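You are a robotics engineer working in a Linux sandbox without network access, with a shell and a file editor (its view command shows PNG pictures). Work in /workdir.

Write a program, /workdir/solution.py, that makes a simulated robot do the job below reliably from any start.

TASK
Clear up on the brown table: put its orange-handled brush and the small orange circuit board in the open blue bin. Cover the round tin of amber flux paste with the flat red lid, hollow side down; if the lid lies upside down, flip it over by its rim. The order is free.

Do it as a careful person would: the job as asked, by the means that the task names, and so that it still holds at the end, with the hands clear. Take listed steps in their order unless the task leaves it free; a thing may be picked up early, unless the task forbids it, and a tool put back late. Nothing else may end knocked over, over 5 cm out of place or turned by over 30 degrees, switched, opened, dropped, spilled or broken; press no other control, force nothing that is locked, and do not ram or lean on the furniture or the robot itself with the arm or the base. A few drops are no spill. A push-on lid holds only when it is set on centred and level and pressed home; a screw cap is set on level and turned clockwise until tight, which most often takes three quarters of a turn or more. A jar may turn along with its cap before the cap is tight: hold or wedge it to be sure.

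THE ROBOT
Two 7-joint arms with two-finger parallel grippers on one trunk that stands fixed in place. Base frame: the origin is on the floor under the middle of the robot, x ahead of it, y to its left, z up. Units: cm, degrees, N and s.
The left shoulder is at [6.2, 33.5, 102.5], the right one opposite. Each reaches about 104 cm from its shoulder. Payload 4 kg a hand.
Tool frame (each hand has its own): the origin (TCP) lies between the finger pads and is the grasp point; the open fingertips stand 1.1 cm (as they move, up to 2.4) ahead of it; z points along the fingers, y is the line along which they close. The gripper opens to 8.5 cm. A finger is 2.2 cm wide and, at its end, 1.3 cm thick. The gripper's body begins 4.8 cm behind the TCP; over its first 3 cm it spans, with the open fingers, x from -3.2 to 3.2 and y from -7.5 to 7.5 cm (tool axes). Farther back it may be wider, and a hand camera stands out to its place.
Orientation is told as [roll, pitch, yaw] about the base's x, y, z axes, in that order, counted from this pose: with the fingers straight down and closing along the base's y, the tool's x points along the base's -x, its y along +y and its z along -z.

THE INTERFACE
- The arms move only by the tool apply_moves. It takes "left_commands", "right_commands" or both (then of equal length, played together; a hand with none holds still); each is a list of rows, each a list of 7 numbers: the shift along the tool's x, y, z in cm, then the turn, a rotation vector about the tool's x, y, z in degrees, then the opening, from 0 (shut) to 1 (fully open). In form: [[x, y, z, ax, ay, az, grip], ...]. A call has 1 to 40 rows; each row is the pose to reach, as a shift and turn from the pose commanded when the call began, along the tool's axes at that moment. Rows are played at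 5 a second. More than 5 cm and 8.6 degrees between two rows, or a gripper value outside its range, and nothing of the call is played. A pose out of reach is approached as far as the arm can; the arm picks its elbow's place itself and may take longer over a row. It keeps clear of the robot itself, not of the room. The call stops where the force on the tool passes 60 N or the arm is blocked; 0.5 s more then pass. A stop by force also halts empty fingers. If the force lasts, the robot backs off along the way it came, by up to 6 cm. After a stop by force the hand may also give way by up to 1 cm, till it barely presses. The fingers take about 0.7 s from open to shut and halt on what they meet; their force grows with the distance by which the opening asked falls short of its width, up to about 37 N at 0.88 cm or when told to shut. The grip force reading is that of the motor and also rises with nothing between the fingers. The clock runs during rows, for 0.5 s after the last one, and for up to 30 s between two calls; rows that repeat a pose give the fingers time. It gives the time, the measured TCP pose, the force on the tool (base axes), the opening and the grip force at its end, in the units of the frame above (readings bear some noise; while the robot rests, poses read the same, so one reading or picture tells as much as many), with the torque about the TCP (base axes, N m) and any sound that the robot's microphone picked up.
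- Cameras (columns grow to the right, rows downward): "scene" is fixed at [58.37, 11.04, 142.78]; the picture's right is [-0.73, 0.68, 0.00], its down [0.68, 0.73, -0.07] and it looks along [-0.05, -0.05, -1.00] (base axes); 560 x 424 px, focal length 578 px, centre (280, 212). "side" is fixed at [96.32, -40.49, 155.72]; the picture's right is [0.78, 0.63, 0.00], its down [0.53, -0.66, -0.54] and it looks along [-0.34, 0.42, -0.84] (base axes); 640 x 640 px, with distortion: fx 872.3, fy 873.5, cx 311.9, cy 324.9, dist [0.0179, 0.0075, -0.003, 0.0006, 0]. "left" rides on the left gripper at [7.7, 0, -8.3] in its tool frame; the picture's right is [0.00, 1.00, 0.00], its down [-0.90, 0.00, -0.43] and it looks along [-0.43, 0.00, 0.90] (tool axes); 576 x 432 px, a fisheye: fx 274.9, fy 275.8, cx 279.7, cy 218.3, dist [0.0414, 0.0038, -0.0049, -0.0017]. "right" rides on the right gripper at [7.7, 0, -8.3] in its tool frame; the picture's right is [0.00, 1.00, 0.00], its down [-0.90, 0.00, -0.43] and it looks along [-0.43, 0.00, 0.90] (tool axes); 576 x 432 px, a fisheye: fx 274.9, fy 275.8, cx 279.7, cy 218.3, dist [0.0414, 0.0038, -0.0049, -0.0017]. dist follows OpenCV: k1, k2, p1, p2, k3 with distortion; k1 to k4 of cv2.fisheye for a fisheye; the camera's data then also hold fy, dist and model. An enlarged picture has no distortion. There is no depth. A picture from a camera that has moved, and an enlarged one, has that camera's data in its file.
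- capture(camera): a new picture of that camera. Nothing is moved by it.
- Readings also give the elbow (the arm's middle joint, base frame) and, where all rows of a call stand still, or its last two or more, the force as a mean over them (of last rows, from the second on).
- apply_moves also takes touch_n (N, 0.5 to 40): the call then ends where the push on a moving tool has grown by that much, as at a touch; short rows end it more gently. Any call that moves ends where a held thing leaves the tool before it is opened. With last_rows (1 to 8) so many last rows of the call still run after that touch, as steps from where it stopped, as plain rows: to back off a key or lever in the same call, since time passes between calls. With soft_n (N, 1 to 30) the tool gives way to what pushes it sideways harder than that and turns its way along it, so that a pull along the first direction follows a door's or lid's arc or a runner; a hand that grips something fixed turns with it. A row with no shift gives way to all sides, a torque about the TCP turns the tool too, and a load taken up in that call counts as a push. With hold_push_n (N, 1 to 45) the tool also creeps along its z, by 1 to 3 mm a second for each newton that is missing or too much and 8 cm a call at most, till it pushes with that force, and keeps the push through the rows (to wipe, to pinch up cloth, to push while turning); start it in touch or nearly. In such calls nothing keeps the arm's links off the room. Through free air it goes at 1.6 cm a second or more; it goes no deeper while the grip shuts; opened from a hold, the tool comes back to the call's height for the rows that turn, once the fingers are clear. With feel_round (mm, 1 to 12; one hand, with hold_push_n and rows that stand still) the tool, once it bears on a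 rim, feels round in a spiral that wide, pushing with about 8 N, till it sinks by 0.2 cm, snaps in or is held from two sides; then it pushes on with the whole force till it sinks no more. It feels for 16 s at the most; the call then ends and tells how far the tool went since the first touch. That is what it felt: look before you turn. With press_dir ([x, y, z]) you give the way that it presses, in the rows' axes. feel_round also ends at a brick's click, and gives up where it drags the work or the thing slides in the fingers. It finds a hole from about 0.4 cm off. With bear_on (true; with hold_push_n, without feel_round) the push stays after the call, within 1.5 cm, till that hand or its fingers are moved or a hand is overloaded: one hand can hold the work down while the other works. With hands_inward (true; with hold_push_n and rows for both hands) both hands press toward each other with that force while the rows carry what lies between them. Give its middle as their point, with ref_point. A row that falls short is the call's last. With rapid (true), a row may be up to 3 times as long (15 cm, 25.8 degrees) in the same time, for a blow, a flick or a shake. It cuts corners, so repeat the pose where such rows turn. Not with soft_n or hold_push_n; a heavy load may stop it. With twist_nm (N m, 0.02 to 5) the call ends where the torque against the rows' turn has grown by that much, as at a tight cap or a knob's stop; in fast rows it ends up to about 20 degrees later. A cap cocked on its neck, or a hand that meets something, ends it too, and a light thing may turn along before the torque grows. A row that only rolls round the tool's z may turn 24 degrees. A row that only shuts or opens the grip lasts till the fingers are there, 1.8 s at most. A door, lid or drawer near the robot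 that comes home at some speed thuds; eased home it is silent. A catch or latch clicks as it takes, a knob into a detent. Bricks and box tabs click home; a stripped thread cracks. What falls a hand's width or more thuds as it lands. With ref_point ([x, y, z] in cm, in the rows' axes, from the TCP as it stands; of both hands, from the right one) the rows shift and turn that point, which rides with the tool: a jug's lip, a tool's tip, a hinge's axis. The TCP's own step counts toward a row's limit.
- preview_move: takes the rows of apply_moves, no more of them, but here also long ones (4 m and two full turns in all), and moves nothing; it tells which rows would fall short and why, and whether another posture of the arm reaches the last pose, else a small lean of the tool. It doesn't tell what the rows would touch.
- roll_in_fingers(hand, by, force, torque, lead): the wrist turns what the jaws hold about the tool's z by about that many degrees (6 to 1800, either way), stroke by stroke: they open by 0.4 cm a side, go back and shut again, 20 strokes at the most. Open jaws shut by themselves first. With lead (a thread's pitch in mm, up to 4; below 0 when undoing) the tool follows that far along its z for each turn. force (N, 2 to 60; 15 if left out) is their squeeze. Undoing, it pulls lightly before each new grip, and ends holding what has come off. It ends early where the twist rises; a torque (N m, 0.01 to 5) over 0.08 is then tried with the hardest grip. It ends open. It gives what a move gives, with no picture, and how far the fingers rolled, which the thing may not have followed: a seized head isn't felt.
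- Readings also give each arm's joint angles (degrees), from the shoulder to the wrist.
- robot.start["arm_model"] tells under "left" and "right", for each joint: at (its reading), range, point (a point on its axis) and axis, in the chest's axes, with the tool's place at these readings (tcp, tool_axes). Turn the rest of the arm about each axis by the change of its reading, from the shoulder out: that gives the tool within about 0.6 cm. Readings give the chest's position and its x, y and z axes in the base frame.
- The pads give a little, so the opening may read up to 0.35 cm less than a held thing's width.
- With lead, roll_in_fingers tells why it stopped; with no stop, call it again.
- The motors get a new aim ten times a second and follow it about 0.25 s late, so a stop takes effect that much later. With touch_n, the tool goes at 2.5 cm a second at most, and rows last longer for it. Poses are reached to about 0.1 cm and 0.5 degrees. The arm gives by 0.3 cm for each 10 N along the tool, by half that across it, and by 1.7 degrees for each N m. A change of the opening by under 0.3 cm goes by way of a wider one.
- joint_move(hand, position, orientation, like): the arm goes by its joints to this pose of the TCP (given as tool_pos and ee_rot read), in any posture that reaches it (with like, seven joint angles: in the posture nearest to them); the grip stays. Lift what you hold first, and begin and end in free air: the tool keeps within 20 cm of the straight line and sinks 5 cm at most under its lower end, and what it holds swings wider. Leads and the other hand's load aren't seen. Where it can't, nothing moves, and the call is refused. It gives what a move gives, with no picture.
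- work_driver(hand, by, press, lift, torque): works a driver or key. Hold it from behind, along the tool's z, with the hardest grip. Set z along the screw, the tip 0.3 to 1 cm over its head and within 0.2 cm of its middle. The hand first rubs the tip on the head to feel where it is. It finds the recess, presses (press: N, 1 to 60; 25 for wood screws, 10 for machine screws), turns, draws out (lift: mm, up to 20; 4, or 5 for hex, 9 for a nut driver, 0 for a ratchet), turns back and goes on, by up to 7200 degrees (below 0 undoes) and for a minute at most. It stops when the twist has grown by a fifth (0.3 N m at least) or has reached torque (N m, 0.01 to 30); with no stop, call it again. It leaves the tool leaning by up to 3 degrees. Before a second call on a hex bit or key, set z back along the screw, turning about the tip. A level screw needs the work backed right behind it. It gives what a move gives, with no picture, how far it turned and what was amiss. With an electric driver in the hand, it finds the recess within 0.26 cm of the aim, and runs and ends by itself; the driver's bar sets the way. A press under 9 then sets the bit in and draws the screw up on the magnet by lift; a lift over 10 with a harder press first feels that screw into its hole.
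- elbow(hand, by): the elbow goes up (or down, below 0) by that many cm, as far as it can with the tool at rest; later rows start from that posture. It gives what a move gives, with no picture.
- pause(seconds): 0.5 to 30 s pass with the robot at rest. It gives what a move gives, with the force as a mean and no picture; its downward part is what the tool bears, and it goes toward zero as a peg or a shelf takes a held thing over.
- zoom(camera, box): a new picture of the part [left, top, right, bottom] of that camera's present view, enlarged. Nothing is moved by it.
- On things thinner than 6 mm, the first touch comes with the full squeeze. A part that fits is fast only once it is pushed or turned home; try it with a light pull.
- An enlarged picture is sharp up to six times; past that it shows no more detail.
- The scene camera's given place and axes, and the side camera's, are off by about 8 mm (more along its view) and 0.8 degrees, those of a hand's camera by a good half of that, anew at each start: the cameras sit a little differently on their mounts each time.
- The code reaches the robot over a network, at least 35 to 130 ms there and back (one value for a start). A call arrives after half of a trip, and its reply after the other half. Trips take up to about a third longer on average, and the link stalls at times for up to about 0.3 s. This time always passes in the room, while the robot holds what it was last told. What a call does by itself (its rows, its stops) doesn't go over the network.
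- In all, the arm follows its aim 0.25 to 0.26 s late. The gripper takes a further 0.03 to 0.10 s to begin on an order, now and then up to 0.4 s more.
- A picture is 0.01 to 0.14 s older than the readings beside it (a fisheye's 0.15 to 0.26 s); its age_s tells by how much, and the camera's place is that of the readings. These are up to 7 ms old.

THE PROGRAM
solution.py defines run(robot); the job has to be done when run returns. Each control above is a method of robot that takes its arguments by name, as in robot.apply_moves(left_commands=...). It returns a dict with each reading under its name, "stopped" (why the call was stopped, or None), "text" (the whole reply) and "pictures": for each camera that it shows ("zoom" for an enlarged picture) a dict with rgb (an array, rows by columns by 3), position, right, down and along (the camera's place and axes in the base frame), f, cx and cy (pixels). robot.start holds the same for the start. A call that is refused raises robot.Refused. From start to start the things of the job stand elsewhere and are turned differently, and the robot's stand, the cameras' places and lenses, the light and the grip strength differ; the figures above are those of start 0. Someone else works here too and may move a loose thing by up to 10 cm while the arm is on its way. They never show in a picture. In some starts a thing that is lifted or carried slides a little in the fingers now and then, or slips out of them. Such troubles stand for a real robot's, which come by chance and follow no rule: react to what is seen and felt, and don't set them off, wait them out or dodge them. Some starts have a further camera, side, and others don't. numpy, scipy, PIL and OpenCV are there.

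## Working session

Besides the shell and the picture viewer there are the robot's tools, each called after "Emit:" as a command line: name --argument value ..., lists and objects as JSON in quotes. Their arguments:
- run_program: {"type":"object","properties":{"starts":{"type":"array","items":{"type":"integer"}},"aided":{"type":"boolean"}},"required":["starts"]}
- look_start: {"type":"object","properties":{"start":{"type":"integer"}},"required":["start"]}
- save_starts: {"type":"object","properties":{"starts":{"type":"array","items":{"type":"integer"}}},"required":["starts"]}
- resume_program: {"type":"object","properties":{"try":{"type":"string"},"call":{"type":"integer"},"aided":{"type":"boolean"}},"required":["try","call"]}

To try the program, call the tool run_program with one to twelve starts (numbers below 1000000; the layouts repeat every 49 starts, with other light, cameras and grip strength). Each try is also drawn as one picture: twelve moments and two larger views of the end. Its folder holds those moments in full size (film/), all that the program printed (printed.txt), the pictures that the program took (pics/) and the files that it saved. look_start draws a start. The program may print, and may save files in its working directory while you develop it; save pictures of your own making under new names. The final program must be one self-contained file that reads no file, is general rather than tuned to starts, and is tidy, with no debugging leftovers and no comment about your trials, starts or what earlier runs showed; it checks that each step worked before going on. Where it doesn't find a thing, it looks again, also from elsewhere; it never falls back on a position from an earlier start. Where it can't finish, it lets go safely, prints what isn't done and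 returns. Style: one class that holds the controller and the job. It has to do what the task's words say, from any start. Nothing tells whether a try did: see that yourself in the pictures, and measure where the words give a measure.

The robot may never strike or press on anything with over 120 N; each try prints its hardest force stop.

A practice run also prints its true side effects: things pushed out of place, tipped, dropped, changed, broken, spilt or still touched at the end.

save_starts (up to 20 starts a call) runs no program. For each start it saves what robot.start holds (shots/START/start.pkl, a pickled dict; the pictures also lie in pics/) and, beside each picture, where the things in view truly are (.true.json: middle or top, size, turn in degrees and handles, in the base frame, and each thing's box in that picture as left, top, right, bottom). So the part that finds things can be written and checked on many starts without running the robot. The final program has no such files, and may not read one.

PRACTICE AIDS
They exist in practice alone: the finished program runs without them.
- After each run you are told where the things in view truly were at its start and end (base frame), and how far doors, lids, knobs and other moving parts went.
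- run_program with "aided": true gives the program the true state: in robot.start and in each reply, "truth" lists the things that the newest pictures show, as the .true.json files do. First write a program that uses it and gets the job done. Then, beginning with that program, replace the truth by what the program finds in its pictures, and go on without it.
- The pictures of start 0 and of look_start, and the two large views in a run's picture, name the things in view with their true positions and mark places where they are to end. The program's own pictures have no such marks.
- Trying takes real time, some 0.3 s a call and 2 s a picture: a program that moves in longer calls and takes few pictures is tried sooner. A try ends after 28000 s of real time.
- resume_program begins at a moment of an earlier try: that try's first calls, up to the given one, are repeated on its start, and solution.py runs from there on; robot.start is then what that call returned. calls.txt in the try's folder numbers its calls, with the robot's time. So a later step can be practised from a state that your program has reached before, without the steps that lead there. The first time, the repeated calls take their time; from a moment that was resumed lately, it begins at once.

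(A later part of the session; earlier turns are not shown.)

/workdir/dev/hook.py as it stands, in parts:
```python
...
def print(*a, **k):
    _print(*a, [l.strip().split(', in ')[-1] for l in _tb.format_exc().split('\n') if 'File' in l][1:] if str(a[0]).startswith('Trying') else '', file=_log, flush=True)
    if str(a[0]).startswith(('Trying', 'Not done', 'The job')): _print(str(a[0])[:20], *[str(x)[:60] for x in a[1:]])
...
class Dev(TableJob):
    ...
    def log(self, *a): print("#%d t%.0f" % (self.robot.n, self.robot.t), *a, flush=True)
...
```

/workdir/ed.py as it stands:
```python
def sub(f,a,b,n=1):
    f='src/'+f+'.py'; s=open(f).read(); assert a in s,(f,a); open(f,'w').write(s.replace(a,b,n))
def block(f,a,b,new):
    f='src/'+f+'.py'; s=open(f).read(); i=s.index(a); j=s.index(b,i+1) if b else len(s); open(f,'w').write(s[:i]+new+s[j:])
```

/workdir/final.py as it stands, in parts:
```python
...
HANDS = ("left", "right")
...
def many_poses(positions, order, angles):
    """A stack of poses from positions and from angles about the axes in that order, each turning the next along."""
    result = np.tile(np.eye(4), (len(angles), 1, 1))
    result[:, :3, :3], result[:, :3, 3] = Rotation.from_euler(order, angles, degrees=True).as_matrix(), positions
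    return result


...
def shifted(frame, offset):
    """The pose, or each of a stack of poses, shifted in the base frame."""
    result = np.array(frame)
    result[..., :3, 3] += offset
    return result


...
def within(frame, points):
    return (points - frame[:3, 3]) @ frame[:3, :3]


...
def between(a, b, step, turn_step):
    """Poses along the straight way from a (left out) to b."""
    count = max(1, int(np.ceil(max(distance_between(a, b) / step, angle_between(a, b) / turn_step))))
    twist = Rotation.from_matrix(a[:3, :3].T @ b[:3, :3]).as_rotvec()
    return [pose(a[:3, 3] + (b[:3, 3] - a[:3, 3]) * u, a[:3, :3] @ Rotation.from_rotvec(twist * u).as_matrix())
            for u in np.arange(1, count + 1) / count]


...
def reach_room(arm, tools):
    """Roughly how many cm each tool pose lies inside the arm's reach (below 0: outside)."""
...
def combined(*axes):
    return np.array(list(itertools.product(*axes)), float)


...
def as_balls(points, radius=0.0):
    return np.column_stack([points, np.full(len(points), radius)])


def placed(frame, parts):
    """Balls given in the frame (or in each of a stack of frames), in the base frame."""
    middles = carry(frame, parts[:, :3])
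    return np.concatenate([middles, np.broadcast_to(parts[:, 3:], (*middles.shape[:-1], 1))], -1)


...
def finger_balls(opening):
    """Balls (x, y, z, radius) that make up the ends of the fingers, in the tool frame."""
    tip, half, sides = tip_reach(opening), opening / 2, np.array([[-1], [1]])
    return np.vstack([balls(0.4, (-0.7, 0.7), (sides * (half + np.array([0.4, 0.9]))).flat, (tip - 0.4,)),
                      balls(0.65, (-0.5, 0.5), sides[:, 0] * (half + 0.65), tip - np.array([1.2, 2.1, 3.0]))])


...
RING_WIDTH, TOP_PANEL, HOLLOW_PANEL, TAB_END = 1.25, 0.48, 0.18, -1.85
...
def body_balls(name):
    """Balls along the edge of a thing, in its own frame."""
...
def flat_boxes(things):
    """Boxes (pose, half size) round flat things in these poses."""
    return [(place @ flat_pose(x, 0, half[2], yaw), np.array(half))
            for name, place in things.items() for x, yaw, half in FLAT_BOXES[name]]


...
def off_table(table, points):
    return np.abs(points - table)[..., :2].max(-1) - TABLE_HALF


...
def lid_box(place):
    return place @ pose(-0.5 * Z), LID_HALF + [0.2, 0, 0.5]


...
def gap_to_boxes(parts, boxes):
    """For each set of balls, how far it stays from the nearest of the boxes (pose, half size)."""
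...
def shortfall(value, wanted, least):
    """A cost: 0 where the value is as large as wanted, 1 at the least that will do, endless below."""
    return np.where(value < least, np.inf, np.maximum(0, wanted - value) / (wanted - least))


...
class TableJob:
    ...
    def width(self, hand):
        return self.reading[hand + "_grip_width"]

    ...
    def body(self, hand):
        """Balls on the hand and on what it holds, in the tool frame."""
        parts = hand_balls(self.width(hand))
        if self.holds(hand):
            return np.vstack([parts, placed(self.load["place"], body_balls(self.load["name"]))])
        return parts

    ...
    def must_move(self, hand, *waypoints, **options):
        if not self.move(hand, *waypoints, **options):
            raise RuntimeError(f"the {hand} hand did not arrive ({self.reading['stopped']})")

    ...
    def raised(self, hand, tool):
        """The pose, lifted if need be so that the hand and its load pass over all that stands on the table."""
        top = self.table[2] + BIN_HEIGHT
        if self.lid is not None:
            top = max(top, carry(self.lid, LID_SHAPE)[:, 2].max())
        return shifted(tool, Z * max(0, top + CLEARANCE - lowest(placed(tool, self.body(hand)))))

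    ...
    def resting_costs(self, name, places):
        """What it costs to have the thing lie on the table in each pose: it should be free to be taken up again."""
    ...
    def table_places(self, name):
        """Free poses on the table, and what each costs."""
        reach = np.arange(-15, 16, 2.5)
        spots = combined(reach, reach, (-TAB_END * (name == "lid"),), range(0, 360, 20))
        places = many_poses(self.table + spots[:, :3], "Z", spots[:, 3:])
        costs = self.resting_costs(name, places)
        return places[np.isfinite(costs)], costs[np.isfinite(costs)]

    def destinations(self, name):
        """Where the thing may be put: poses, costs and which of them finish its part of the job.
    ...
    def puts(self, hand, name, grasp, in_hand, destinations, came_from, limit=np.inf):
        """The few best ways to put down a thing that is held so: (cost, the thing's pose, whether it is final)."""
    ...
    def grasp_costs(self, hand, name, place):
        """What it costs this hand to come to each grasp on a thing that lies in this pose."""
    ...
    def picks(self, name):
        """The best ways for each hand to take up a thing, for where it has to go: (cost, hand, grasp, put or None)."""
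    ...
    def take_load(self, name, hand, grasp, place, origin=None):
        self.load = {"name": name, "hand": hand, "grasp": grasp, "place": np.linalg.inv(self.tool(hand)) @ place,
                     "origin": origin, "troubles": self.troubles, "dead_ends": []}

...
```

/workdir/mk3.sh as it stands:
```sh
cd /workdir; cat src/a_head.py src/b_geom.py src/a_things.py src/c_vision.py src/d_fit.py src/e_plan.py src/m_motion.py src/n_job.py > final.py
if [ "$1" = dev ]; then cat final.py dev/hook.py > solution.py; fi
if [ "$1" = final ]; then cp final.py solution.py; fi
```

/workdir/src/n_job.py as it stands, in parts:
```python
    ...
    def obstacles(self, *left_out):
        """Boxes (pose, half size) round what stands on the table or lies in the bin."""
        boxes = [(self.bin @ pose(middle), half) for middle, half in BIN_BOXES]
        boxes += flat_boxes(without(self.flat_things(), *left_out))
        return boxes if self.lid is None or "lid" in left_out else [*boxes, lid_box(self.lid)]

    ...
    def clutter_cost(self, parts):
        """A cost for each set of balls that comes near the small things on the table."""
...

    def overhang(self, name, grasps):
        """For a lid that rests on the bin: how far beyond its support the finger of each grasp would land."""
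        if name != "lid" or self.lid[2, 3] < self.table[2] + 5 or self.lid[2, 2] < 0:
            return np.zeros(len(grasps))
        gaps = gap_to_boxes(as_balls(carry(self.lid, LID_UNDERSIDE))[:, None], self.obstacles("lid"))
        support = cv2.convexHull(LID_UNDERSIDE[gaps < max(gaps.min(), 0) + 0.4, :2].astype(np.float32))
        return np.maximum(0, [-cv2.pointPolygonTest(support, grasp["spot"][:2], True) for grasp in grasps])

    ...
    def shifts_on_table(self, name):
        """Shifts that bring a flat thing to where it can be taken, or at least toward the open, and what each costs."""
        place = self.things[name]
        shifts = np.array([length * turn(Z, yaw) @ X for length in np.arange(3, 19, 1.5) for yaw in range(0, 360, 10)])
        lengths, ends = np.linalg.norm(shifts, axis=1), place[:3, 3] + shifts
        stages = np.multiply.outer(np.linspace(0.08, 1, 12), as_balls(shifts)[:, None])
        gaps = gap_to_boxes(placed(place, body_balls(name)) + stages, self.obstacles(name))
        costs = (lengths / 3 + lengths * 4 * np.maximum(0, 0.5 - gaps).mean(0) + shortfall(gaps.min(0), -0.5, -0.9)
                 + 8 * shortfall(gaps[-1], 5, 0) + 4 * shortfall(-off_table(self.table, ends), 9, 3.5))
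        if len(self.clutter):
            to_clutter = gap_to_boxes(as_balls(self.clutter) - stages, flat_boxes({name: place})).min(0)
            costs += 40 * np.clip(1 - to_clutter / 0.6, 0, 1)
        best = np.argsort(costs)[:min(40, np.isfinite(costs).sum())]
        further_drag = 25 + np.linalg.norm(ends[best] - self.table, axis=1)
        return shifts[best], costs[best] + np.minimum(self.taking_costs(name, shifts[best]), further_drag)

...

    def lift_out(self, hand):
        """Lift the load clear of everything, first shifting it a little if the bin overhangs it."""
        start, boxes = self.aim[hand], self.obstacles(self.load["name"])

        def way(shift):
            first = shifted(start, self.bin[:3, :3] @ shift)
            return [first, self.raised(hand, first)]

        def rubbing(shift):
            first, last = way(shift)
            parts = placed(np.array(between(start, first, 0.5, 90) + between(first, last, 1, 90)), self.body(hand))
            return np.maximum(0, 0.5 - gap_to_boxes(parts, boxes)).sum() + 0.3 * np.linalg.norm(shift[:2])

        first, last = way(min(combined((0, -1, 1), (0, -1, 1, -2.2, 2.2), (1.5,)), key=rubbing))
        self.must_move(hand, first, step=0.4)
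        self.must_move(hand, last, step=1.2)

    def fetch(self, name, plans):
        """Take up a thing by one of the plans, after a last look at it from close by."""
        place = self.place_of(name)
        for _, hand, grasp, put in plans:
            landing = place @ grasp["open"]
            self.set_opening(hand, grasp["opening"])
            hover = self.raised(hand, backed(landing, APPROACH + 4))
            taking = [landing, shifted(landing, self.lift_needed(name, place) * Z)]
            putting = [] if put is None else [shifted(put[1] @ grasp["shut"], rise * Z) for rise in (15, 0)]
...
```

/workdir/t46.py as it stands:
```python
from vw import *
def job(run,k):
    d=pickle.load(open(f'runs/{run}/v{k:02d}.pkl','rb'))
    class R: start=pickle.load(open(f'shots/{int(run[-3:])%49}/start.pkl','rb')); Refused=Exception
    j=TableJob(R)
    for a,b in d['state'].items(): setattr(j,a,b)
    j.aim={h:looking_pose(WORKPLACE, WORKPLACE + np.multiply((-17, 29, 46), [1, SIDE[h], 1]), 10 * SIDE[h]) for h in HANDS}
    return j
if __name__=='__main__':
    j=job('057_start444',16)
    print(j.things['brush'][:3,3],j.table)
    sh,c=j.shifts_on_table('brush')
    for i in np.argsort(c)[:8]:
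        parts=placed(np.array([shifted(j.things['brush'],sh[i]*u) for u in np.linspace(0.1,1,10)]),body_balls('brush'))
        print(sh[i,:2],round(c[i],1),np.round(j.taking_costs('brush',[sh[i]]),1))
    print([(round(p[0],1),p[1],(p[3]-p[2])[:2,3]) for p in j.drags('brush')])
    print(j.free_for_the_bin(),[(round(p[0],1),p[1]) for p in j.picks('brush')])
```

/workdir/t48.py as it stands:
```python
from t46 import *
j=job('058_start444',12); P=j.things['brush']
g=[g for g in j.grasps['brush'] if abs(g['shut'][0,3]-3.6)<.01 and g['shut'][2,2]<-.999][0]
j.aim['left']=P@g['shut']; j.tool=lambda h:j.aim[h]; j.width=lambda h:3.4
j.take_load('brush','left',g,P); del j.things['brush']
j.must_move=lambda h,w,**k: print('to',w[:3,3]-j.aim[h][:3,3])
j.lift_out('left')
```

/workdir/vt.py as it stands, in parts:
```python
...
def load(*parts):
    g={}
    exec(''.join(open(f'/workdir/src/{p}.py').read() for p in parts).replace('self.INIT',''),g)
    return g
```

```bash
cd /workdir && cat ed.py && cat > e16.py <<'EOF'
from ed import *
sub('n_job','''    def overhang(self, name, grasps):''','''    def sweep_costs(self, name, place, shifts):
        """A cost for each shift of a thing that brings it near the small things on the table; 1 where it meets one."""
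        if not len(self.clutter):
            return np.zeros(len(shifts))
        stages = np.multiply.outer(np.linspace(0.08, 1, 12), as_balls(shifts)[:, None])
        boxes = [lid_box(place)] if name == "lid" else flat_boxes({name: place})
        return np.maximum(0, 1 - gap_to_boxes(as_balls(self.clutter) - stages, boxes).min(0) / 0.6)

    def overhang(self, name, grasps):''')
sub('n_job','''                 + 8 * shortfall(gaps[-1], 5, 0) + 4 * shortfall(-off_table(self.table, ends), 9, 3.5))
        if len(self.clutter):
            to_clutter = gap_to_boxes(as_balls(self.clutter) - stages, flat_boxes({name: place})).min(0)
            costs += 40 * np.clip(1 - to_clutter / 0.6, 0, 1)
''','''                 + 8 * shortfall(gaps[-1], 5, 0) + 4 * shortfall(-off_table(self.table, ends), 9, 3.5)
                 + 40 * np.minimum(self.sweep_costs(name, place, shifts), 1))
''')
s=open('src/n_job.py').read()
a=s.index('    def lift_out(self, hand):'); b=s.index('    def fetch(self, name, plans):')
s=s[:a]+'''    def lift_out(self, hand):
        """Lift the load clear of everything, first shifting it a little away from what it would rub on."""
        name, start = self.load["name"], self.aim[hand]
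        shifts = combined((0, -1, 1), (0, -1, 1, -2.2, 2.2), (0,)) @ self.bin[:3, :3].T
        costs = 0.3 * np.linalg.norm(shifts, axis=1) + 4 * self.sweep_costs(name, start @ self.load["place"], shifts)
        firsts = [shifted(start, shift + 1.5 * Z) for shift in shifts]
        for i, first in enumerate(firsts):
            tools = np.array(between(start, first, 0.5, 90) + between(first, self.raised(hand, first), 1, 90))
            costs[i] += (np.maximum(0, 0.5 - gap_to_boxes(placed(tools, self.body(hand)), self.obstacles(name))).sum()
                         + 2 * self.clutter_cost(placed(tools, finger_balls(self.width(hand)))).max())
        self.must_move(hand, firsts[costs.argmin()], step=0.4)
        self.must_move(hand, self.raised(hand, self.aim[hand]), step=1.2)

'''+s[b:]
open('src/n_job.py','w').write(s)
EOF
python3 e16.py && sh mk3.sh x && python3 t48.py
```

```text
def sub(f,a,b,n=1):
    f='src/'+f+'.py'; s=open(f).read(); assert a in s,(f,a); open(f,'w').write(s.replace(a,b,n))
def block(f,a,b,new):
    f='src/'+f+'.py'; s=open(f).read(); i=s.index(a); j=s.index(b,i+1) if b else len(s); open(f,'w').write(s[:i]+new+s[j:])
to [-2.32 -0.67  1.5 ]
to [ 0.  0. 15.]
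```

```bash
cd /workdir && cat > t48.py <<'EOF'
from t46 import *
j=job('058_start444',12); P=j.things['brush']
g=[g for g in j.grasps['brush'] if abs(g['shut'][0,3]-3.6)<.01 and g['shut'][2,2]<-.999][0]
j.aim['left']=P@g['shut']; j.tool=lambda h:j.aim[h]; j.width=lambda h:3.4
j.take_load('brush','left',g,P); del j.things['brush']
j.must_move=lambda h,w,**k: print('to',w[:3,3]-j.aim[h][:3,3])
j.lift_out('left')
print('brush',P[:3,3],P[:3,0],'lid',j.lid[:3,3],j.lid[:3,0], 'bin',j.bin[:3,3],j.bin[:3,0])
c=within(P,j.clutter); print(c[(np.abs(c[:,0])<12)&(np.abs(c[:,1])<5)][::3].round(1))
shifts = combined((0, -1, 1), (0, -1, 1, -2.2, 2.2), (0,)) @ j.bin[:3, :3].T
sw=j.sweep_costs('brush',P,shifts); start=j.aim['left']
for sh,s in zip(shifts,sw):
    first=shifted(start,sh+1.5*Z)
    tools = np.array(between(start, first, 0.5, 90) + between(first, j.raised('left', first), 1, 90))
    print((sh@P[:3,:3])[:2].round(1),round(s,2),np.maximum(0, 0.5 - gap_to_boxes(placed(tools, j.body('left')), j.obstacles('brush'))).sum().round(2))
EOF
python3 t48.py
```

```text
to [-2.32 -0.67  1.5 ]
to [ 0.  0. 15.]
brush [54.15  2.7  37.99] [0.96 0.29 0.  ] lid [69.61 -2.26 40.01] [-0.49  0.87 -0.  ] bin [67.02 21.36 37.99] [0.14 0.99 0.  ]
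[[-9.2 -4.9  0.3]
 [-7.   2.3  0.3]
 [-6.8  2.2  0.3]
 [-6.5  2.1  0.3]
 [-6.3  1.7  0.3]
 [-8.  -5.   0.3]
 [-1.3 -3.6  0.3]
 [-1.  -2.7  0.3]
 [-1.1 -4.   0.3]
 [-0.8 -3.1  0.3]
 [-0.9 -4.3  0.3]
 [-0.6 -3.5  0.3]
 [-0.7 -4.7  0.3]
 [-0.4 -3.8  0.3]
 [-0.2 -3.   0.3]
 [-0.2 -3.9  0.3]]
[0. 0.] 0.0 1.96
[ 0.9 -0.4] 0.0 4.34
[-0.9  0.4] 0.53 0.62
[ 2.  -0.9] 0.0 8.48
[-2.   0.9] 1.39 0.35
[-0.4 -0.9] 0.0 4.64
[ 0.5 -1.3] 0.36 7.27
[-1.3 -0.5] 0.0 2.87
[ 1.6 -1.8] 1.22 10.09
[-2.4  0. ] 0.0 0.87
[0.4 0.9] 1.32 0.43
[1.3 0.5] 0.61 2.34
[-0.5  1.3] 1.5 0.23
[ 2.4 -0. ] 0.0 5.87
[-1.6  1.8] 1.5 0.15
```

```bash
cd /workdir && cat > t50.py <<'EOF'
from t46 import *
import time,sys
for k in (20,26):
    j=job('058_start448',k)
    print(k,'load',j.load and (j.load['name'],j.load['hand']),{n:p[:2,3] for n,p in j.things.items()},'bin',j.bin[:2,3])
    t=time.time()
    if j.load:
        L=j.load; ps=j.puts(L['hand'],L['name'],L['grasp'],L['place'],j.destinations(L['name']),j.aim[L['hand']])
        for p in ps[:3]:
            print('  put',round(p[0],1),p[1][:2,3],p[1][:2,0],p[2], [round(float(j.grasp_costs(h,L['name'],p[1]).min()),1) for h in HANDS])
    else:
        for p in j.picks('board')[:3]:
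            print('  pick',round(p[0],1),p[1],p[3][1][:2,3],p[3][1][:2,0],p[3][2], [round(float(j.grasp_costs(h,'board',p[3][1]).min()),1) for h in HANDS])
    print('  %.1fs'%(time.time()-t))
EOF
python3 t50.py; cat > e17.py <<'EOF'
from ed import *
block('n_job','    def resting_costs(self, name, places):','    def destinations(self, name):','''    def table_places(self, name):
        """Free poses on the table, and what each costs: the hand nearer to the thing's goal is to take it up there."""
        reach = np.arange(-15, 16, 2.5)
        spots = combined(reach, reach, (-TAB_END * (name == "lid"),), range(0, 360, 20))
        places = many_poses(self.table + spots[:, :3], "Z", spots[:, 3:])
        parts = placed(places, body_balls(name))
        goal = self.things.get("tin", self.bin) if name == "lid" else self.bin
        arm = min(self.arm.values(), key=lambda arm: np.linalg.norm(arm["shoulder"] - goal[:3, 3]))
        room = np.max([reach_room(arm, places @ grasp["open"]) for grasp in self.grasps[name][::2]
                       if grasp["top"] and grasp["cost"] < 2], axis=0)
        costs = (8 * shortfall(gap_to_boxes(parts, self.obstacles(name)), 5, 0.6) + np.maximum(0, 5 - room) * 1.5
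                 + 10 * self.clutter_cost(parts * [1, 1, 1, 2.5])
                 + 4 * shortfall(-off_table(self.table, parts[..., :3]).max(1), 4, 0.8))
        return places[np.isfinite(costs)], costs[np.isfinite(costs)]

''')
EOF
python3 e17.py && sh mk3.sh x && echo after && python3 t50.py; awk 'length>120' final.py; grep -n resting_costs final.py
```

```text
20 load None {} bin [74.58  9.23]
after
20 load None {} bin [74.58  9.23]Traceback (most recent call last):
  File "/workdir/t50.py", line 12, in <module>
    for p in j.picks('board')[:3]:
             ~~~~~~~^^^^^^^^^
  File "<string>", line 1348, in picks
  File "<string>", line 1187, in place_of
KeyError: 'board'
Traceback (most recent call last):
  File "/workdir/t50.py", line 12, in <module>
    for p in j.picks('board')[:3]:
             ~~~~~~~^^^^^^^^^
  File "<string>", line 1346, in picks
  File "<string>", line 1187, in place_of
KeyError: 'board'
```

```bash
cd /workdir && grep -E 'survey|glance|lower|fetch|Trying|drag' runs/058_start448/log.txt | cut -c1-200 | head -60
```

```text
#21 t22 survey v3 bin[74.6 9.2 37.9 y169 t0](e-0.01,-0.06) lid[54.4 7.3 39.9 y68 t171](e-0.15,0.00,-0.05 t171) board[77.5 -18.8 37.9 y173 t0](e-0.35,0.00) brush[54.1 -7.3 37.9 y17 t0](e0.05,0.00) stow
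#21 t22 fetch brush ['11.3 l T', '12.0 l T', '12.1 l T'] 
#29 t47 glance v4 bi li bo br 
#44 t76 glance v6 bi li bo 
#44 t76 lower brush [75.6 9.1 39.8 y-86 t16] tool [74.7 11.7 43.1 y-90 t166] 
#61 t108 survey v8 bi li board[77.3 -18.8 38.0 y173 t0](e-0.45,0.00) stowed ['brush'] clutter 198 
#61 t108 fetch board ['42.8 r T', '42.8 r T', '43.4 r T'] 
#70 t126 glance v9 bi li bo 
#84 t152 glance v11 bi li 
#84 t152 lower board [63.2 -13.5 38.0 y180 t0] tool [62.6 -13.4 40.3 y-0 t153] 
#100 t184 survey v13 bi li board[63.2 -13.2 38.0 y179 t0](e-0.15,-0.10) stowed ['brush'] clutter 186 
#100 t184 fetch board ['21.9 l T', '23.3 l T', '26.3 l T'] 
#108 t198 glance v14 bi li bo 
Trying again: the board has been moved ['begin_next', 'fetch', 'fetch']
#124 t226 survey v17 bi li board[72.2 -12.5 38.0 y179 t0](e-0.25,0.00) stowed ['brush'] clutter 191 
#124 t226 fetch board ['43.0 r T', '43.1 r T', '43.2 r T'] 
#132 t241 glance v18 bi li bo 
Trying again: the board has left the fingers ['begin_next', 'fetch', 'fetch', 'lift_out', 'must_move', 'must_move', 'move', 'play', 'play', 'lose_load']
#151 t274 survey v21 bi li bo stowed ['brush'] clutter 191 
#151 t274 fetch board ['43.2 r T', '43.7 r T', '43.7 r T'] 
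#160 t296 glance v22 bi li bo 
#174 t320 glance v24 bi li 
#174 t320 lower board [63.2 -13.5 38.0 y-160 t0] tool [62.8 -13.7 40.3 y20 t161] 
#190 t353 survey v26 bi li board[63.1 -13.6 38.0 y21 t0](e-0.15,0.00) stowed ['brush'] clutter 192 
#190 t353 fetch board ['42.7 r T', '43.8 r T', '43.9 r T'] 
#199 t370 glance v27 bi li bo 
Trying again: the board has left the fingers ['begin_next', 'fetch', 'fetch', 'lift_out', 'must_move', 'must_move', 'move', 'play', 'play', 'lose_load']
#219 t406 survey v30 bi li bo stowed ['brush'] clutter 190 
#219 t406 fetch board ['43.6 r T', '43.7 r T', '43.8 r T'] 
#227 t424 glance v31 bi li bo 
#241 t449 glance v33 bi li 
#241 t449 lower board [60.8 -13.5 37.9 y40 t0] tool [60.4 -13.9 40.3 y-140 t161] 
#256 t478 survey v35 bi li board[60.8 -13.6 37.9 y40 t0](e-0.05,-0.10) stowed ['brush'] clutter 185 
#256 t478 fetch board ['41.6 r T', '42.4 r T', '42.6 r T'] 
#264 t492 glance v36 bi li bo 
#278 t516 glance v38 bi li 
#278 t516 lower board [60.8 -13.5 38.0 y40 t0] tool [60.4 -13.7 40.2 y-140 t168] 
Trying again: the board has left the fingers ['deliver', 'lower', 'lower', 'feel_toward', 'feel_toward', 'move', 'play', 'play', 'lose_load']
#291 t538 survey v40 bi li bo stowed ['brush'] clutter 192 
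#291 t538 fetch board ['43.1 r T', '43.5 r T', '43.7 r T'] 
#300 t559 glance v41 bi li bo 
#314 t583 glance v43 bi li 
#314 t583 lower board [60.8 -13.5 38.0 y60 t0] tool [61.3 -12.7 40.2 y60 t168] 
#329 t614 survey v45 bi li bo stowed ['brush'] clutter 191 
#329 t614 fetch board ['43.8 r T', '43.9 r T', '44.0 r T'] 
#337 t629 glance v46 bi li bo 
Trying again: the board has left the fingers ['begin_next', 'fetch', 'fetch', 'lift_out', 'must_move', 'must_move', 'move', 'play', 'play', 'lose_load']
#355 t662 survey v49 bi li board[59.5 -12.9 38.1 y62 t0](e-0.05,0.00) stowed ['brush'] clutter 180 
#355 t662 fetch board ['32.7 r T', '38.5 r T', '42.7 r T'] 
#363 t682 glance v50 bi li bo 
Trying again: the board has left the fingers ['begin_next', 'fetch', 'fetch', 'lift_out', 'must_move', 'must_move', 'move', 'play', 'play', 'lose_load']
#382 t718 survey v53 bi li bo stowed ['brush'] clutter 192 
#382 t718 fetch board ['44.4 r T', '45.5 r T', '45.6 r T'] 
#392 t746 glance v54 bi li bo 
Trying again: the board has left the fingers ['begin_next', 'fetch', 'fetch', 'lift_out', 'must_move', 'must_move', 'move', 'play', 'play', 'lose_load']
#411 t779 survey v57 bi li bo stowed ['brush'] clutter 185 
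#411 t779 fetch board ['44.5 r T', '45.1 r T', '45.5 r T'] 
#419 t798 glance v58 bi li bo 
#433 t822 glance v60 bi li 
#433 t822 lower board [60.8 -13.5 38.0 y80 t0] tool [61.2 -11.1 40.3 y80 t161] 
```

```bash
cd /workdir && grep -E 'pinch|felt|Trying|stop:|lower|snd' runs/058_start448/log.txt | cut -c1-170 | head -70; sed -i 's/for k in (20,26)/for k in (8,11,21,24,26,33,35)/' t50.py; python3 t50.py
```

```text
#32 t55 pinch left tool [51.0 -8.3 40.5 y17 t161] in thing [-3.28  0.    2.62] [ 0.33  0.   -0.95]  
#36 t64   felt [ 0.03  0.01 -0.08] w 1.71 
#44 t76 lower brush [75.6 9.1 39.8 y-86 t16] tool [74.7 11.7 43.1 y-90 t166] 
#73 t134 pinch right tool [77.1 -18.7 39.7 y-7 t153] in thing [0.81 0.   2.1 ] [-0.45  0.   -0.89]  
#77 t142   felt [ 0.11 -0.01 -0.21] w 6.29 
#84 t152 lower board [63.2 -13.5 38.0 y180 t0] tool [62.6 -13.4 40.3 y-0 t153] 
Trying again: the board has been moved ['begin_next', 'fetch', 'fetch']
#135 t250 pinch right tool [71.7 -12.5 39.6 y179 t153] in thing [0.81 0.   2.1 ] [-0.45  0.   -0.89]  
#139 t257   felt [ 0.09 -0.   -0.17] w 6.28 
   #141 stop: stopped in row 7 (right hand): the held thing left the tool; the commanded pose is now the 
Trying again: the board has left the fingers ['begin_next', 'fetch', 'fetch', 'lift_out', 'must_move', 'must_move', 'move', 'play', 'play', 'lose_load']
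#163 t304 pinch right tool [71.5 -12.4 39.6 y-1 t161] in thing [0.58 0.   2.05] [-0.33  0.   -0.95]  
#167 t312   felt [ 0.05 -0.   -0.15] w 6.29 
#174 t320 lower board [63.2 -13.5 38.0 y-160 t0] tool [62.8 -13.7 40.3 y20 t161] 
#202 t378 pinch right tool [63.0 -13.7 39.5 y21 t168] in thing [-0.37  0.    1.98] [ 0.21  0.   -0.98]  
#206 t387   felt [ 0.05  0.02 -0.24] w 6.29 
   #208 stop: stopped in row 1 (right hand): the held thing left the tool; the commanded pose is now the 
Trying again: the board has left the fingers ['begin_next', 'fetch', 'fetch', 'lift_out', 'must_move', 'must_move', 'move', 'play', 'play', 'lose_load']
#230 t432 pinch right tool [62.4 -13.9 39.5 y-159 t161] in thing [-0.58  0.    2.05] [ 0.33  0.   -0.95]  
#234 t441   felt [ 0.07  0.03 -0.21] w 6.30 
#241 t449 lower board [60.8 -13.5 37.9 y40 t0] tool [60.4 -13.9 40.3 y-140 t161] 
#267 t500 pinch right tool [60.4 -13.8 39.4 y-140 t168] in thing [-0.37  0.    1.98] [ 0.21  0.   -0.98]  
#271 t509   felt [ 0.01  0.01 -0.09] w 6.28 
#278 t516 lower board [60.8 -13.5 38.0 y40 t0] tool [60.4 -13.7 40.2 y-140 t168] 
Trying again: the board has left the fingers ['deliver', 'lower', 'lower', 'feel_toward', 'feel_toward', 'move', 'play', 'play', 'lose_load']
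#303 t567 pinch right tool [61.8 -12.5 39.5 y40 t168] in thing [1.13 0.   1.98] [ 0.21  0.   -0.98]  
#307 t574   felt [ 0.04  0.03 -0.23] w 6.30 
#314 t583 lower board [60.8 -13.5 38.0 y60 t0] tool [61.3 -12.7 40.2 y60 t168] 
#340 t638 pinch right tool [61.3 -12.9 39.6 y60 t153] in thing [0.69 0.   2.1 ] [ 0.45  0.   -0.89]  
#344 t645   felt [ 0.02  0.03 -0.08] w 6.26 
   #346 stop: stopped in row 12 (right hand): the held thing left the tool; the commanded pose is now th 
Trying again: the board has left the fingers ['begin_next', 'fetch', 'fetch', 'lift_out', 'must_move', 'must_move', 'move', 'play', 'play', 'lose_load']
#366 t690 pinch right tool [60.8 -10.6 39.6 y62 t161] in thing [2.42 0.   2.05] [ 0.33  0.   -0.95]  
#370 t700   felt [ 0.04  0.07 -0.25] w 6.26 
   #372 stop: stopped in row 11 (right hand): the held thing left the tool; the commanded pose is now th 
Trying again: the board has left the fingers ['begin_next', 'fetch', 'fetch', 'lift_out', 'must_move', 'must_move', 'move', 'play', 'play', 'lose_load']
#395 t754 pinch right tool [60.5 -10.6 39.5 y-118 t168] in thing [2.63 0.   1.98] [ 0.21  0.   -0.98]  
#399 t763   felt [ 0.01  0.03 -0.15] w 6.29 
   #401 stop: stopped in row 9 (right hand): the held thing left the tool; the commanded pose is now the 
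Trying again: the board has left the fingers ['begin_next', 'fetch', 'fetch', 'lift_out', 'must_move', 'must_move', 'move', 'play', 'play', 'lose_load']
#422 t807 pinch right tool [60.5 -10.4 39.6 y64 t161] in thing [2.42 0.   2.05] [ 0.33  0.   -0.95]  
#426 t814   felt [ 0.03  0.06 -0.18] w 6.30 
#433 t822 lower board [60.8 -13.5 38.0 y80 t0] tool [61.2 -11.1 40.3 y80 t161] 
#459 t875 pinch right tool [60.2 -16.8 39.5 y80 t168] in thing [-3.37  0.    1.98] [ 0.21  0.   -0.98]  
#463 t884   felt [ 0.01  0.05 -0.22] w 6.27 
#470 t892 lower board [60.8 -13.5 38.0 y100 t0] tool [61.4 -16.8 40.2 y100 t168] 
#494 t943 pinch left tool [60.8 -14.3 39.9 y-80 t153] in thing [-0.69  0.    2.1 ] [-0.45  0.   -0.89]  
#498 t951   felt [ 0. -0. -0.] w 6.28 
#505 t962 lower board [76.4 13.4 39.7 y109 t16] tool [76.3 12.2 41.6 y-77 t160] 
#529 t1012 pinch left tool [50.5 11.2 41.2 y68 t171] in thing [ 2.1  -4.76 -2.2 ] [0. 0. 1.]  
#533 t1020   felt [-0.01  0.01  0.08] w 0.27 
#560 t1082 pinch right tool [52.0 0.7 67.6 y166 t94] in thing [-2.1  -5.06  2.45] [ 0.    0.36 -0.93]  
#564 t1090   felt [-0.02 -0.08  0.01] w 1.40 
#581 t1110 lower lid [55.6 1.9 40.0 y-108 t0] tool [51.5 5.5 42.3 y-108 t157] 
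8 load None {'board': array([ 77.45, -18.8 ])} bin [74.59  9.24]
  pick 42.4 right [ 63.25 -11.  ] [ 0.77 -0.64] False [3.3, 0.9]
  pick 43.0 right [ 63.25 -11.  ] [ 0.77 -0.64] False [3.3, 0.9]
  pick 43.1 right [ 63.25 -11.  ] [ 0.94 -0.34] False [3.3, 0.9]
  1.9s
11 load ('board', 'right') {} bin [74.59  9.22]
  put 42.2 [ 63.25 -11.  ] [-0.77  0.64] False [3.3, 0.9]
  put 43.4 [ 63.25 -11.  ] [-0.94  0.34] False [3.3, 0.9]
  put 44.5 [ 63.25 -13.5 ] [-0.77  0.64] False [3.6, 0.9]
  0.8s
21 load None {} bin [74.58  9.23]Traceback (most recent call last):
  File "/workdir/t50.py", line 12, in <module>
    for p in j.picks('board')[:3]:
             ~~~~~~~^^^^^^^^^
  File "<string>", line 1346, in picks
  File "<string>", line 1187, in place_of
KeyError: 'board'
```

```bash
cd /workdir && cat > t51.py <<'EOF'
import glob,re,collections
import numpy as np
rows=[]
for r in sorted(glob.glob('runs/0[345]*_start*')):
    try: L=open(r+'/log.txt').read().split('\n')
    except OSError: continue
    if not L[0].startswith(('#2','#1')): continue
    name=None; cur=None
    for l in L:
        m=re.search(r' fetch (\w+)',l)
        if m: name=m.group(1)
        m=re.search(r'pinch (\w+) tool \[(\S+) (\S+) (\S+) y(\S+) t(\d+)\] in thing \[\s*(\S+)',l)
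        if m: cur=dict(run=r[5:],name=name,hand=m.group(1),lean=180-int(m.group(6)),x=float(m.group(7)))
        m=re.search(r'felt \[\s*(\S+)\s+(\S+)\s+(\S+?)\s*\] w (\S+)',l)
        if m and cur: cur.update(dz=float(m.group(3)),w=float(m.group(4)),out='?'); rows.append(cur)
        if cur and cur.get('out')=='?':
            if 'has left the fingers' in l: cur['out']='lift' if 'lift_out' in l or "'fetch', 'check_load'" in l else 'later'
            elif ' lower ' in l: cur['out']='ok'
for name in ('board','brush','lid'):
    R=[r for r in rows if r['name']==name and r['out']!='?']
    for h in ('left','right'):
        print(name,h,collections.Counter(r['out'] for r in R if r['hand']==h))
R=[r for r in rows if r['name']=='board' and r['out']!='?']
for k in (12,19,27,35): print('lean',k,collections.Counter(r['out'] for r in R if abs(r['lean']-k)<3))
for lo,hi in ((-1,-.2),(-.2,-.1),(-.1,0),(0,.1),(.1,2)): print('dz',lo,hi,collections.Counter(r['out'] for r in R if lo<=r['dz']<hi))
per=collections.defaultdict(str)
for r in rows:
    if r['out']!='?': per[r['run']]+=' '+r['name'][:2]+r['hand'][0].upper()+{'ok':'','lift':'!','later':'?'}[r['out']]
for k,v in per.items():
    if v.count('!')+v.count('?')>1: print(k,v)
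EOF
python3 t51.py
```

```text
board left Counter({'ok': 88, 'lift': 16, 'later': 15})
board right Counter({'ok': 40, 'lift': 8, 'later': 5})
brush left Counter({'ok': 112, 'lift': 12, 'later': 8})
brush right Counter({'ok': 9, 'later': 1})
lid left Counter({'ok': 48, 'lift': 16, 'later': 14})
lid right Counter({'ok': 95, 'lift': 3, 'later': 3})
lean 12 Counter({'ok': 62, 'lift': 15, 'later': 7})
lean 19 Counter({'ok': 45, 'later': 7, 'lift': 4})
lean 27 Counter({'ok': 14, 'later': 5, 'lift': 5})
lean 35 Counter({'ok': 5})
dz -1 -0.2 Counter({'ok': 46, 'lift': 10, 'later': 8})
dz -0.2 -0.1 Counter({'ok': 72, 'lift': 13, 'later': 12})
dz -0.1 0 Counter({'ok': 7, 'lift': 1})
dz 0 0.1 Counter({'ok': 1})
dz 0.1 2 Counter({'ok': 1})
030_start20  brL liL? liL boL? boL liR
030_start22  liL? liR brL boL? boL! boL
030_start26  liL? liR brL boL? boL
030_start29  brL liL? liR boL? boL
032_start85  liR brL boL! boL? boL
034_start10  boL? liR brL? boL brL
034_start14  liR brL? boL? boL boL brL
034_start21  liL brL? brL boR?
034_start3  liL brL? brL boL? boL
034_start42  liL brL? boL? brR liR! boL liR! liR
034_start47  liR brL? boR? boR? boL
035_start248  liL brL! brL boL! boL
035_start254  liL! liR boL? brL boL
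035_start276  liL! liL!
040_start306  brL! brL! brL boL! boL? liL! liL! liL! liL! liR
041_start326  liL brL boR! boR! boR
041_start331  liL brL! brL! brL boL
048_start344  liL brL! boL! boL brL
055_start429  liL! liL! liR brL boR
055_start433  brL boL? liL! liR
057_start438  liR brL! brL? boR
057_start449  brL boL! boL! boL liL! liL! liR
058_start448  brL boR boR! boR boR! boR boR boR boR! boR! boR! boR boR boL liR
058_start453  brL! brL! brL boL! boL! boL! boL! boL! boL liR
058_start455  liL? liL! liL? brL! brL boL! boL
```

```bash
cd /workdir && sed -i 's/for k in (8,11,21,24,26,33,35)/for k in (22,24,27,33,36,38)/' t50.py; python3 t50.py; sh mk3.sh dev
```

```text
22 load None {'board': array([ 71.95, -12.4 ])} bin [74.56  9.25]
  pick 41.9 right [ 63.25 -11.  ] [-0.77  0.64] False [3.3, 0.9]
  pick 41.9 right [ 63.25 -11.  ] [-0.77  0.64] False [3.3, 0.9]
  pick 42.5 right [ 63.25 -11.  ] [-0.77  0.64] False [3.3, 0.9]
  2.5s
24 load ('board', 'right') {} bin [74.56  9.25]
  put 42.2 [ 63.25 -11.  ] [-0.77  0.64] False [3.3, 0.9]
  put 43.4 [ 63.25 -11.  ] [-0.94  0.34] False [3.3, 0.9]
  put 43.9 [ 63.25 -11.  ] [-0.5   0.87] False [3.3, 0.9]
  0.8s
27 load None {'board': array([ 63.15, -13.6 ])} bin [74.56  9.21]
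  pick 41.7 right [ 63.25 -11.  ] [ 0.77 -0.64] False [3.3, 0.9]
  pick 41.7 right [ 63.25 -11.  ] [ 0.77 -0.64] False [3.3, 0.9]
  pick 42.2 right [ 63.25 -11.  ] [ 0.77 -0.64] False [3.3, 0.9]
  2.7s
33 load ('board', 'right') {} bin [74.57  9.23]
  put 40.8 [ 63.25 -11.  ] [ 0.77 -0.64] False [3.3, 0.9]
  put 41.6 [ 63.25 -11.  ] [ 0.94 -0.34] False [3.3, 0.9]
  put 42.9 [63.25 -8.5 ] [ 0.94 -0.34] False [3.5, 2.4]
  0.9s
36 load None {'board': array([ 60.75, -13.6 ])} bin [74.56  9.23]
  pick 42.0 right [ 63.25 -11.  ] [ 0.77 -0.64] False [3.3, 0.9]
  pick 42.0 right [ 63.25 -11.  ] [ 0.77 -0.64] False [3.3, 0.9]
  pick 42.5 right [ 63.25 -11.  ] [ 0.77 -0.64] False [3.3, 0.9]
  2.5s
38 load ('board', 'right') {} bin [74.56  9.23]
  put 40.7 [ 63.25 -11.  ] [ 0.77 -0.64] False [3.3, 0.9]
  put 41.5 [ 63.25 -11.  ] [ 0.94 -0.34] False [3.3, 0.9]
  put 43.0 [ 63.25 -13.5 ] [ 0.77 -0.64] False [3.6, 0.9]
  0.8s
```

Emit:
run_program --starts '[444,448,459,460,461,462,463,464,465,466,467,468]' --aided true

```text
start 444: the simulator could not run this start; take another

start 448: the simulator could not run this start; take another

start 459: the simulator could not run this start; take another

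start 460: the simulator could not run this start; take another

start 461: the simulator could not run this start; take another

start 462: the simulator could not run this start; take another

start 463: the simulator could not run this start; take another

start 464: the simulator could not run this start; take another

start 465: the simulator could not run this start; take another

start 466: the simulator could not run this start; take another

start 467: the simulator could not run this start; take another

start 468: the simulator could not run this start; take another
```

```bash
cd /workdir; df -h . /tmp | cat; du -sh runs shots 2>/dev/null; free -g | head -2; ps -eo pid,etime,pcpu,pmem,cmd --sort=-pcpu | head -6 | cut -c1-150; ls -dt runs/* | head -4; python3 -c "
import ast;ast.parse(open('solution.py').read());print('parses')"
```

```text
Filesystem      Size  Used Avail Use% Mounted on
/dev/vda        252G   14G   68G  18% /
/dev/vda        252G   14G   68G  18% /
13G	runs
294M	shots
               total        used        free      shared  buff/cache   available
Mem:               3           0           3           0           0           3
  PID     ELAPSED %CPU %MEM CMD
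    1    04:39:19  1.2  0.3 /process_api --firecracker-init --addr 0.0.0.0:2024 --max-ws-buffer-size 32768 --block-local-connections --log-vsock-port 
 6649       17:54  0.6  0.0 [kdamond.0]
 6513       37:27  0.0  0.0 [kworker/0:0-virtio_vsock]
 7121       08:12  0.0  0.0 [kworker/0:2-events]
runs/059_start462
runs/059_start467
runs/059_start463
runs/059_start459
parses
```

```bash
cd /workdir && ls -la runs/059_start444 runs/059_start462 | head -40; for r in runs/059_*; do echo $r $(ls $r | wc -l) $(tail -n1 $r/log.txt 2>/dev/null | cut -c1-100); done
```

```text
runs/059_start444:
total 23644
drwxr-xr-x   4 agent agent    4096 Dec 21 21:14 .
drwxr-xr-x 290 agent agent   12288 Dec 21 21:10 ..
drwxr-xr-x   2 agent agent    4096 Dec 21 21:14 .link
-rw-r--r--   1 agent agent    1539 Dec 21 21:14 log.txt
drwxr-xr-x   2 agent agent    4096 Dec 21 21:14 pics
-rw-r--r--   1 agent agent       0 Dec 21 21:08 printed.txt
-rw-r--r--   1 agent agent  103664 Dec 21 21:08 solution.py
-rw-r--r--   1 agent agent 1999074 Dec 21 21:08 v01.pkl
-rw-r--r--   1 agent agent 1999409 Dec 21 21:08 v02.pkl
-rw-r--r--   1 agent agent 1999446 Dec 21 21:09 v03.pkl
-rw-r--r--   1 agent agent 2002901 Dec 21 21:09 v04.pkl
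-rw-r--r--   1 agent agent 2003737 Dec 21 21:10 v05.pkl
-rw-r--r--   1 agent agent 2003700 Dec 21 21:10 v06.pkl
-rw-r--r--   1 agent agent 2003737 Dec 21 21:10 v07.pkl
-rw-r--r--   1 agent agent 2003700 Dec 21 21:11 v08.pkl
-rw-r--r--   1 agent agent 2003170 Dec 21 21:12 v09.pkl
-rw-r--r--   1 agent agent 1007041 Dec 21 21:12 v10.pkl
-rw-r--r--   1 agent agent 2003314 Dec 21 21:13 v11.pkl
-rw-r--r--   1 agent agent 1007188 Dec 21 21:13 v12.pkl
-rw-r--r--   1 agent agent 2004185 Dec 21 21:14 v13.pkl

runs/059_start462:
total 25604
drwxr-xr-x   4 agent agent    4096 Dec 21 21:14 .
drwxr-xr-x 290 agent agent   12288 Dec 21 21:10 ..
drwxr-xr-x   2 agent agent    4096 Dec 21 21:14 .link
-rw-r--r--   1 agent agent    1544 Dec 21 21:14 log.txt
drwxr-xr-x   2 agent agent    4096 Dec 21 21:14 pics
-rw-r--r--   1 agent agent       0 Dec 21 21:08 printed.txt
-rw-r--r--   1 agent agent  103664 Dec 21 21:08 solution.py
-rw-r--r--   1 agent agent 1999074 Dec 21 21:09 v01.pkl
-rw-r--r--   1 agent agent 1999201 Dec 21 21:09 v02.pkl
-rw-r--r--   1 agent agent 1999238 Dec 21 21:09 v03.pkl
-rw-r--r--   1 agent agent 2002882 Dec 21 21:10 v04.pkl
-rw-r--r--   1 agent agent 2003681 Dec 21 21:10 v05.pkl
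-rw-r--r--   1 agent agent 2003681 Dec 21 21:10 v06.pkl
-rw-r--r--   1 agent agent 2003681 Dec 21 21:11 v07.pkl
-rw-r--r--   1 agent agent 2003681 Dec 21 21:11 v08.pkl
runs/059_start444 17 #90 t160 feel True short [-0.06 0.03 0.3 ]
runs/059_start448 13 #67 t121 glance v9 bi li bo
runs/059_start459 23 #131 t218 drag board ['23.8 r [61.4 -7.3 41.8 y180 t162] to [-11.82 2.08]', '25.5 r [61.4 -7.3 41.
runs/059_start460 22 #126 t228 lower board [64.7 12.4 38.4 y-152 t0] tool [65.4 12.7 40.6 y28 t161]
runs/059_start461 13 #67 t120 feel True short [0.03 0.03 0.66]
runs/059_start462 18 #89 t158 feel True short [-0.08 -0.01 0.37]
runs/059_start463 23 #130 t227 glance v19 bi li bo
runs/059_start464 22 #133 t223 lower board [60.4 11.0 38.4 y38 t0] tool [61.1 11.7 40.8 y37 t161]
runs/059_start465 18 #99 t171 feel True short [-0.28 -0.19 1.17]
runs/059_start466 16 #89 t165 pinch right tool [53.9 0.8 63.8 y173 t99] in thing [2.1 5.06 2.45] [ 0. -0.36 -0.93]
runs/059_start467 14 #71 t102 fetch brush ['4.2 l T', '5.1 l T', '6.5 l T']
runs/059_start468 14 #65 t97 fetch brush ['5.8 l T', '6.2 l T', '7.3 l T']
```

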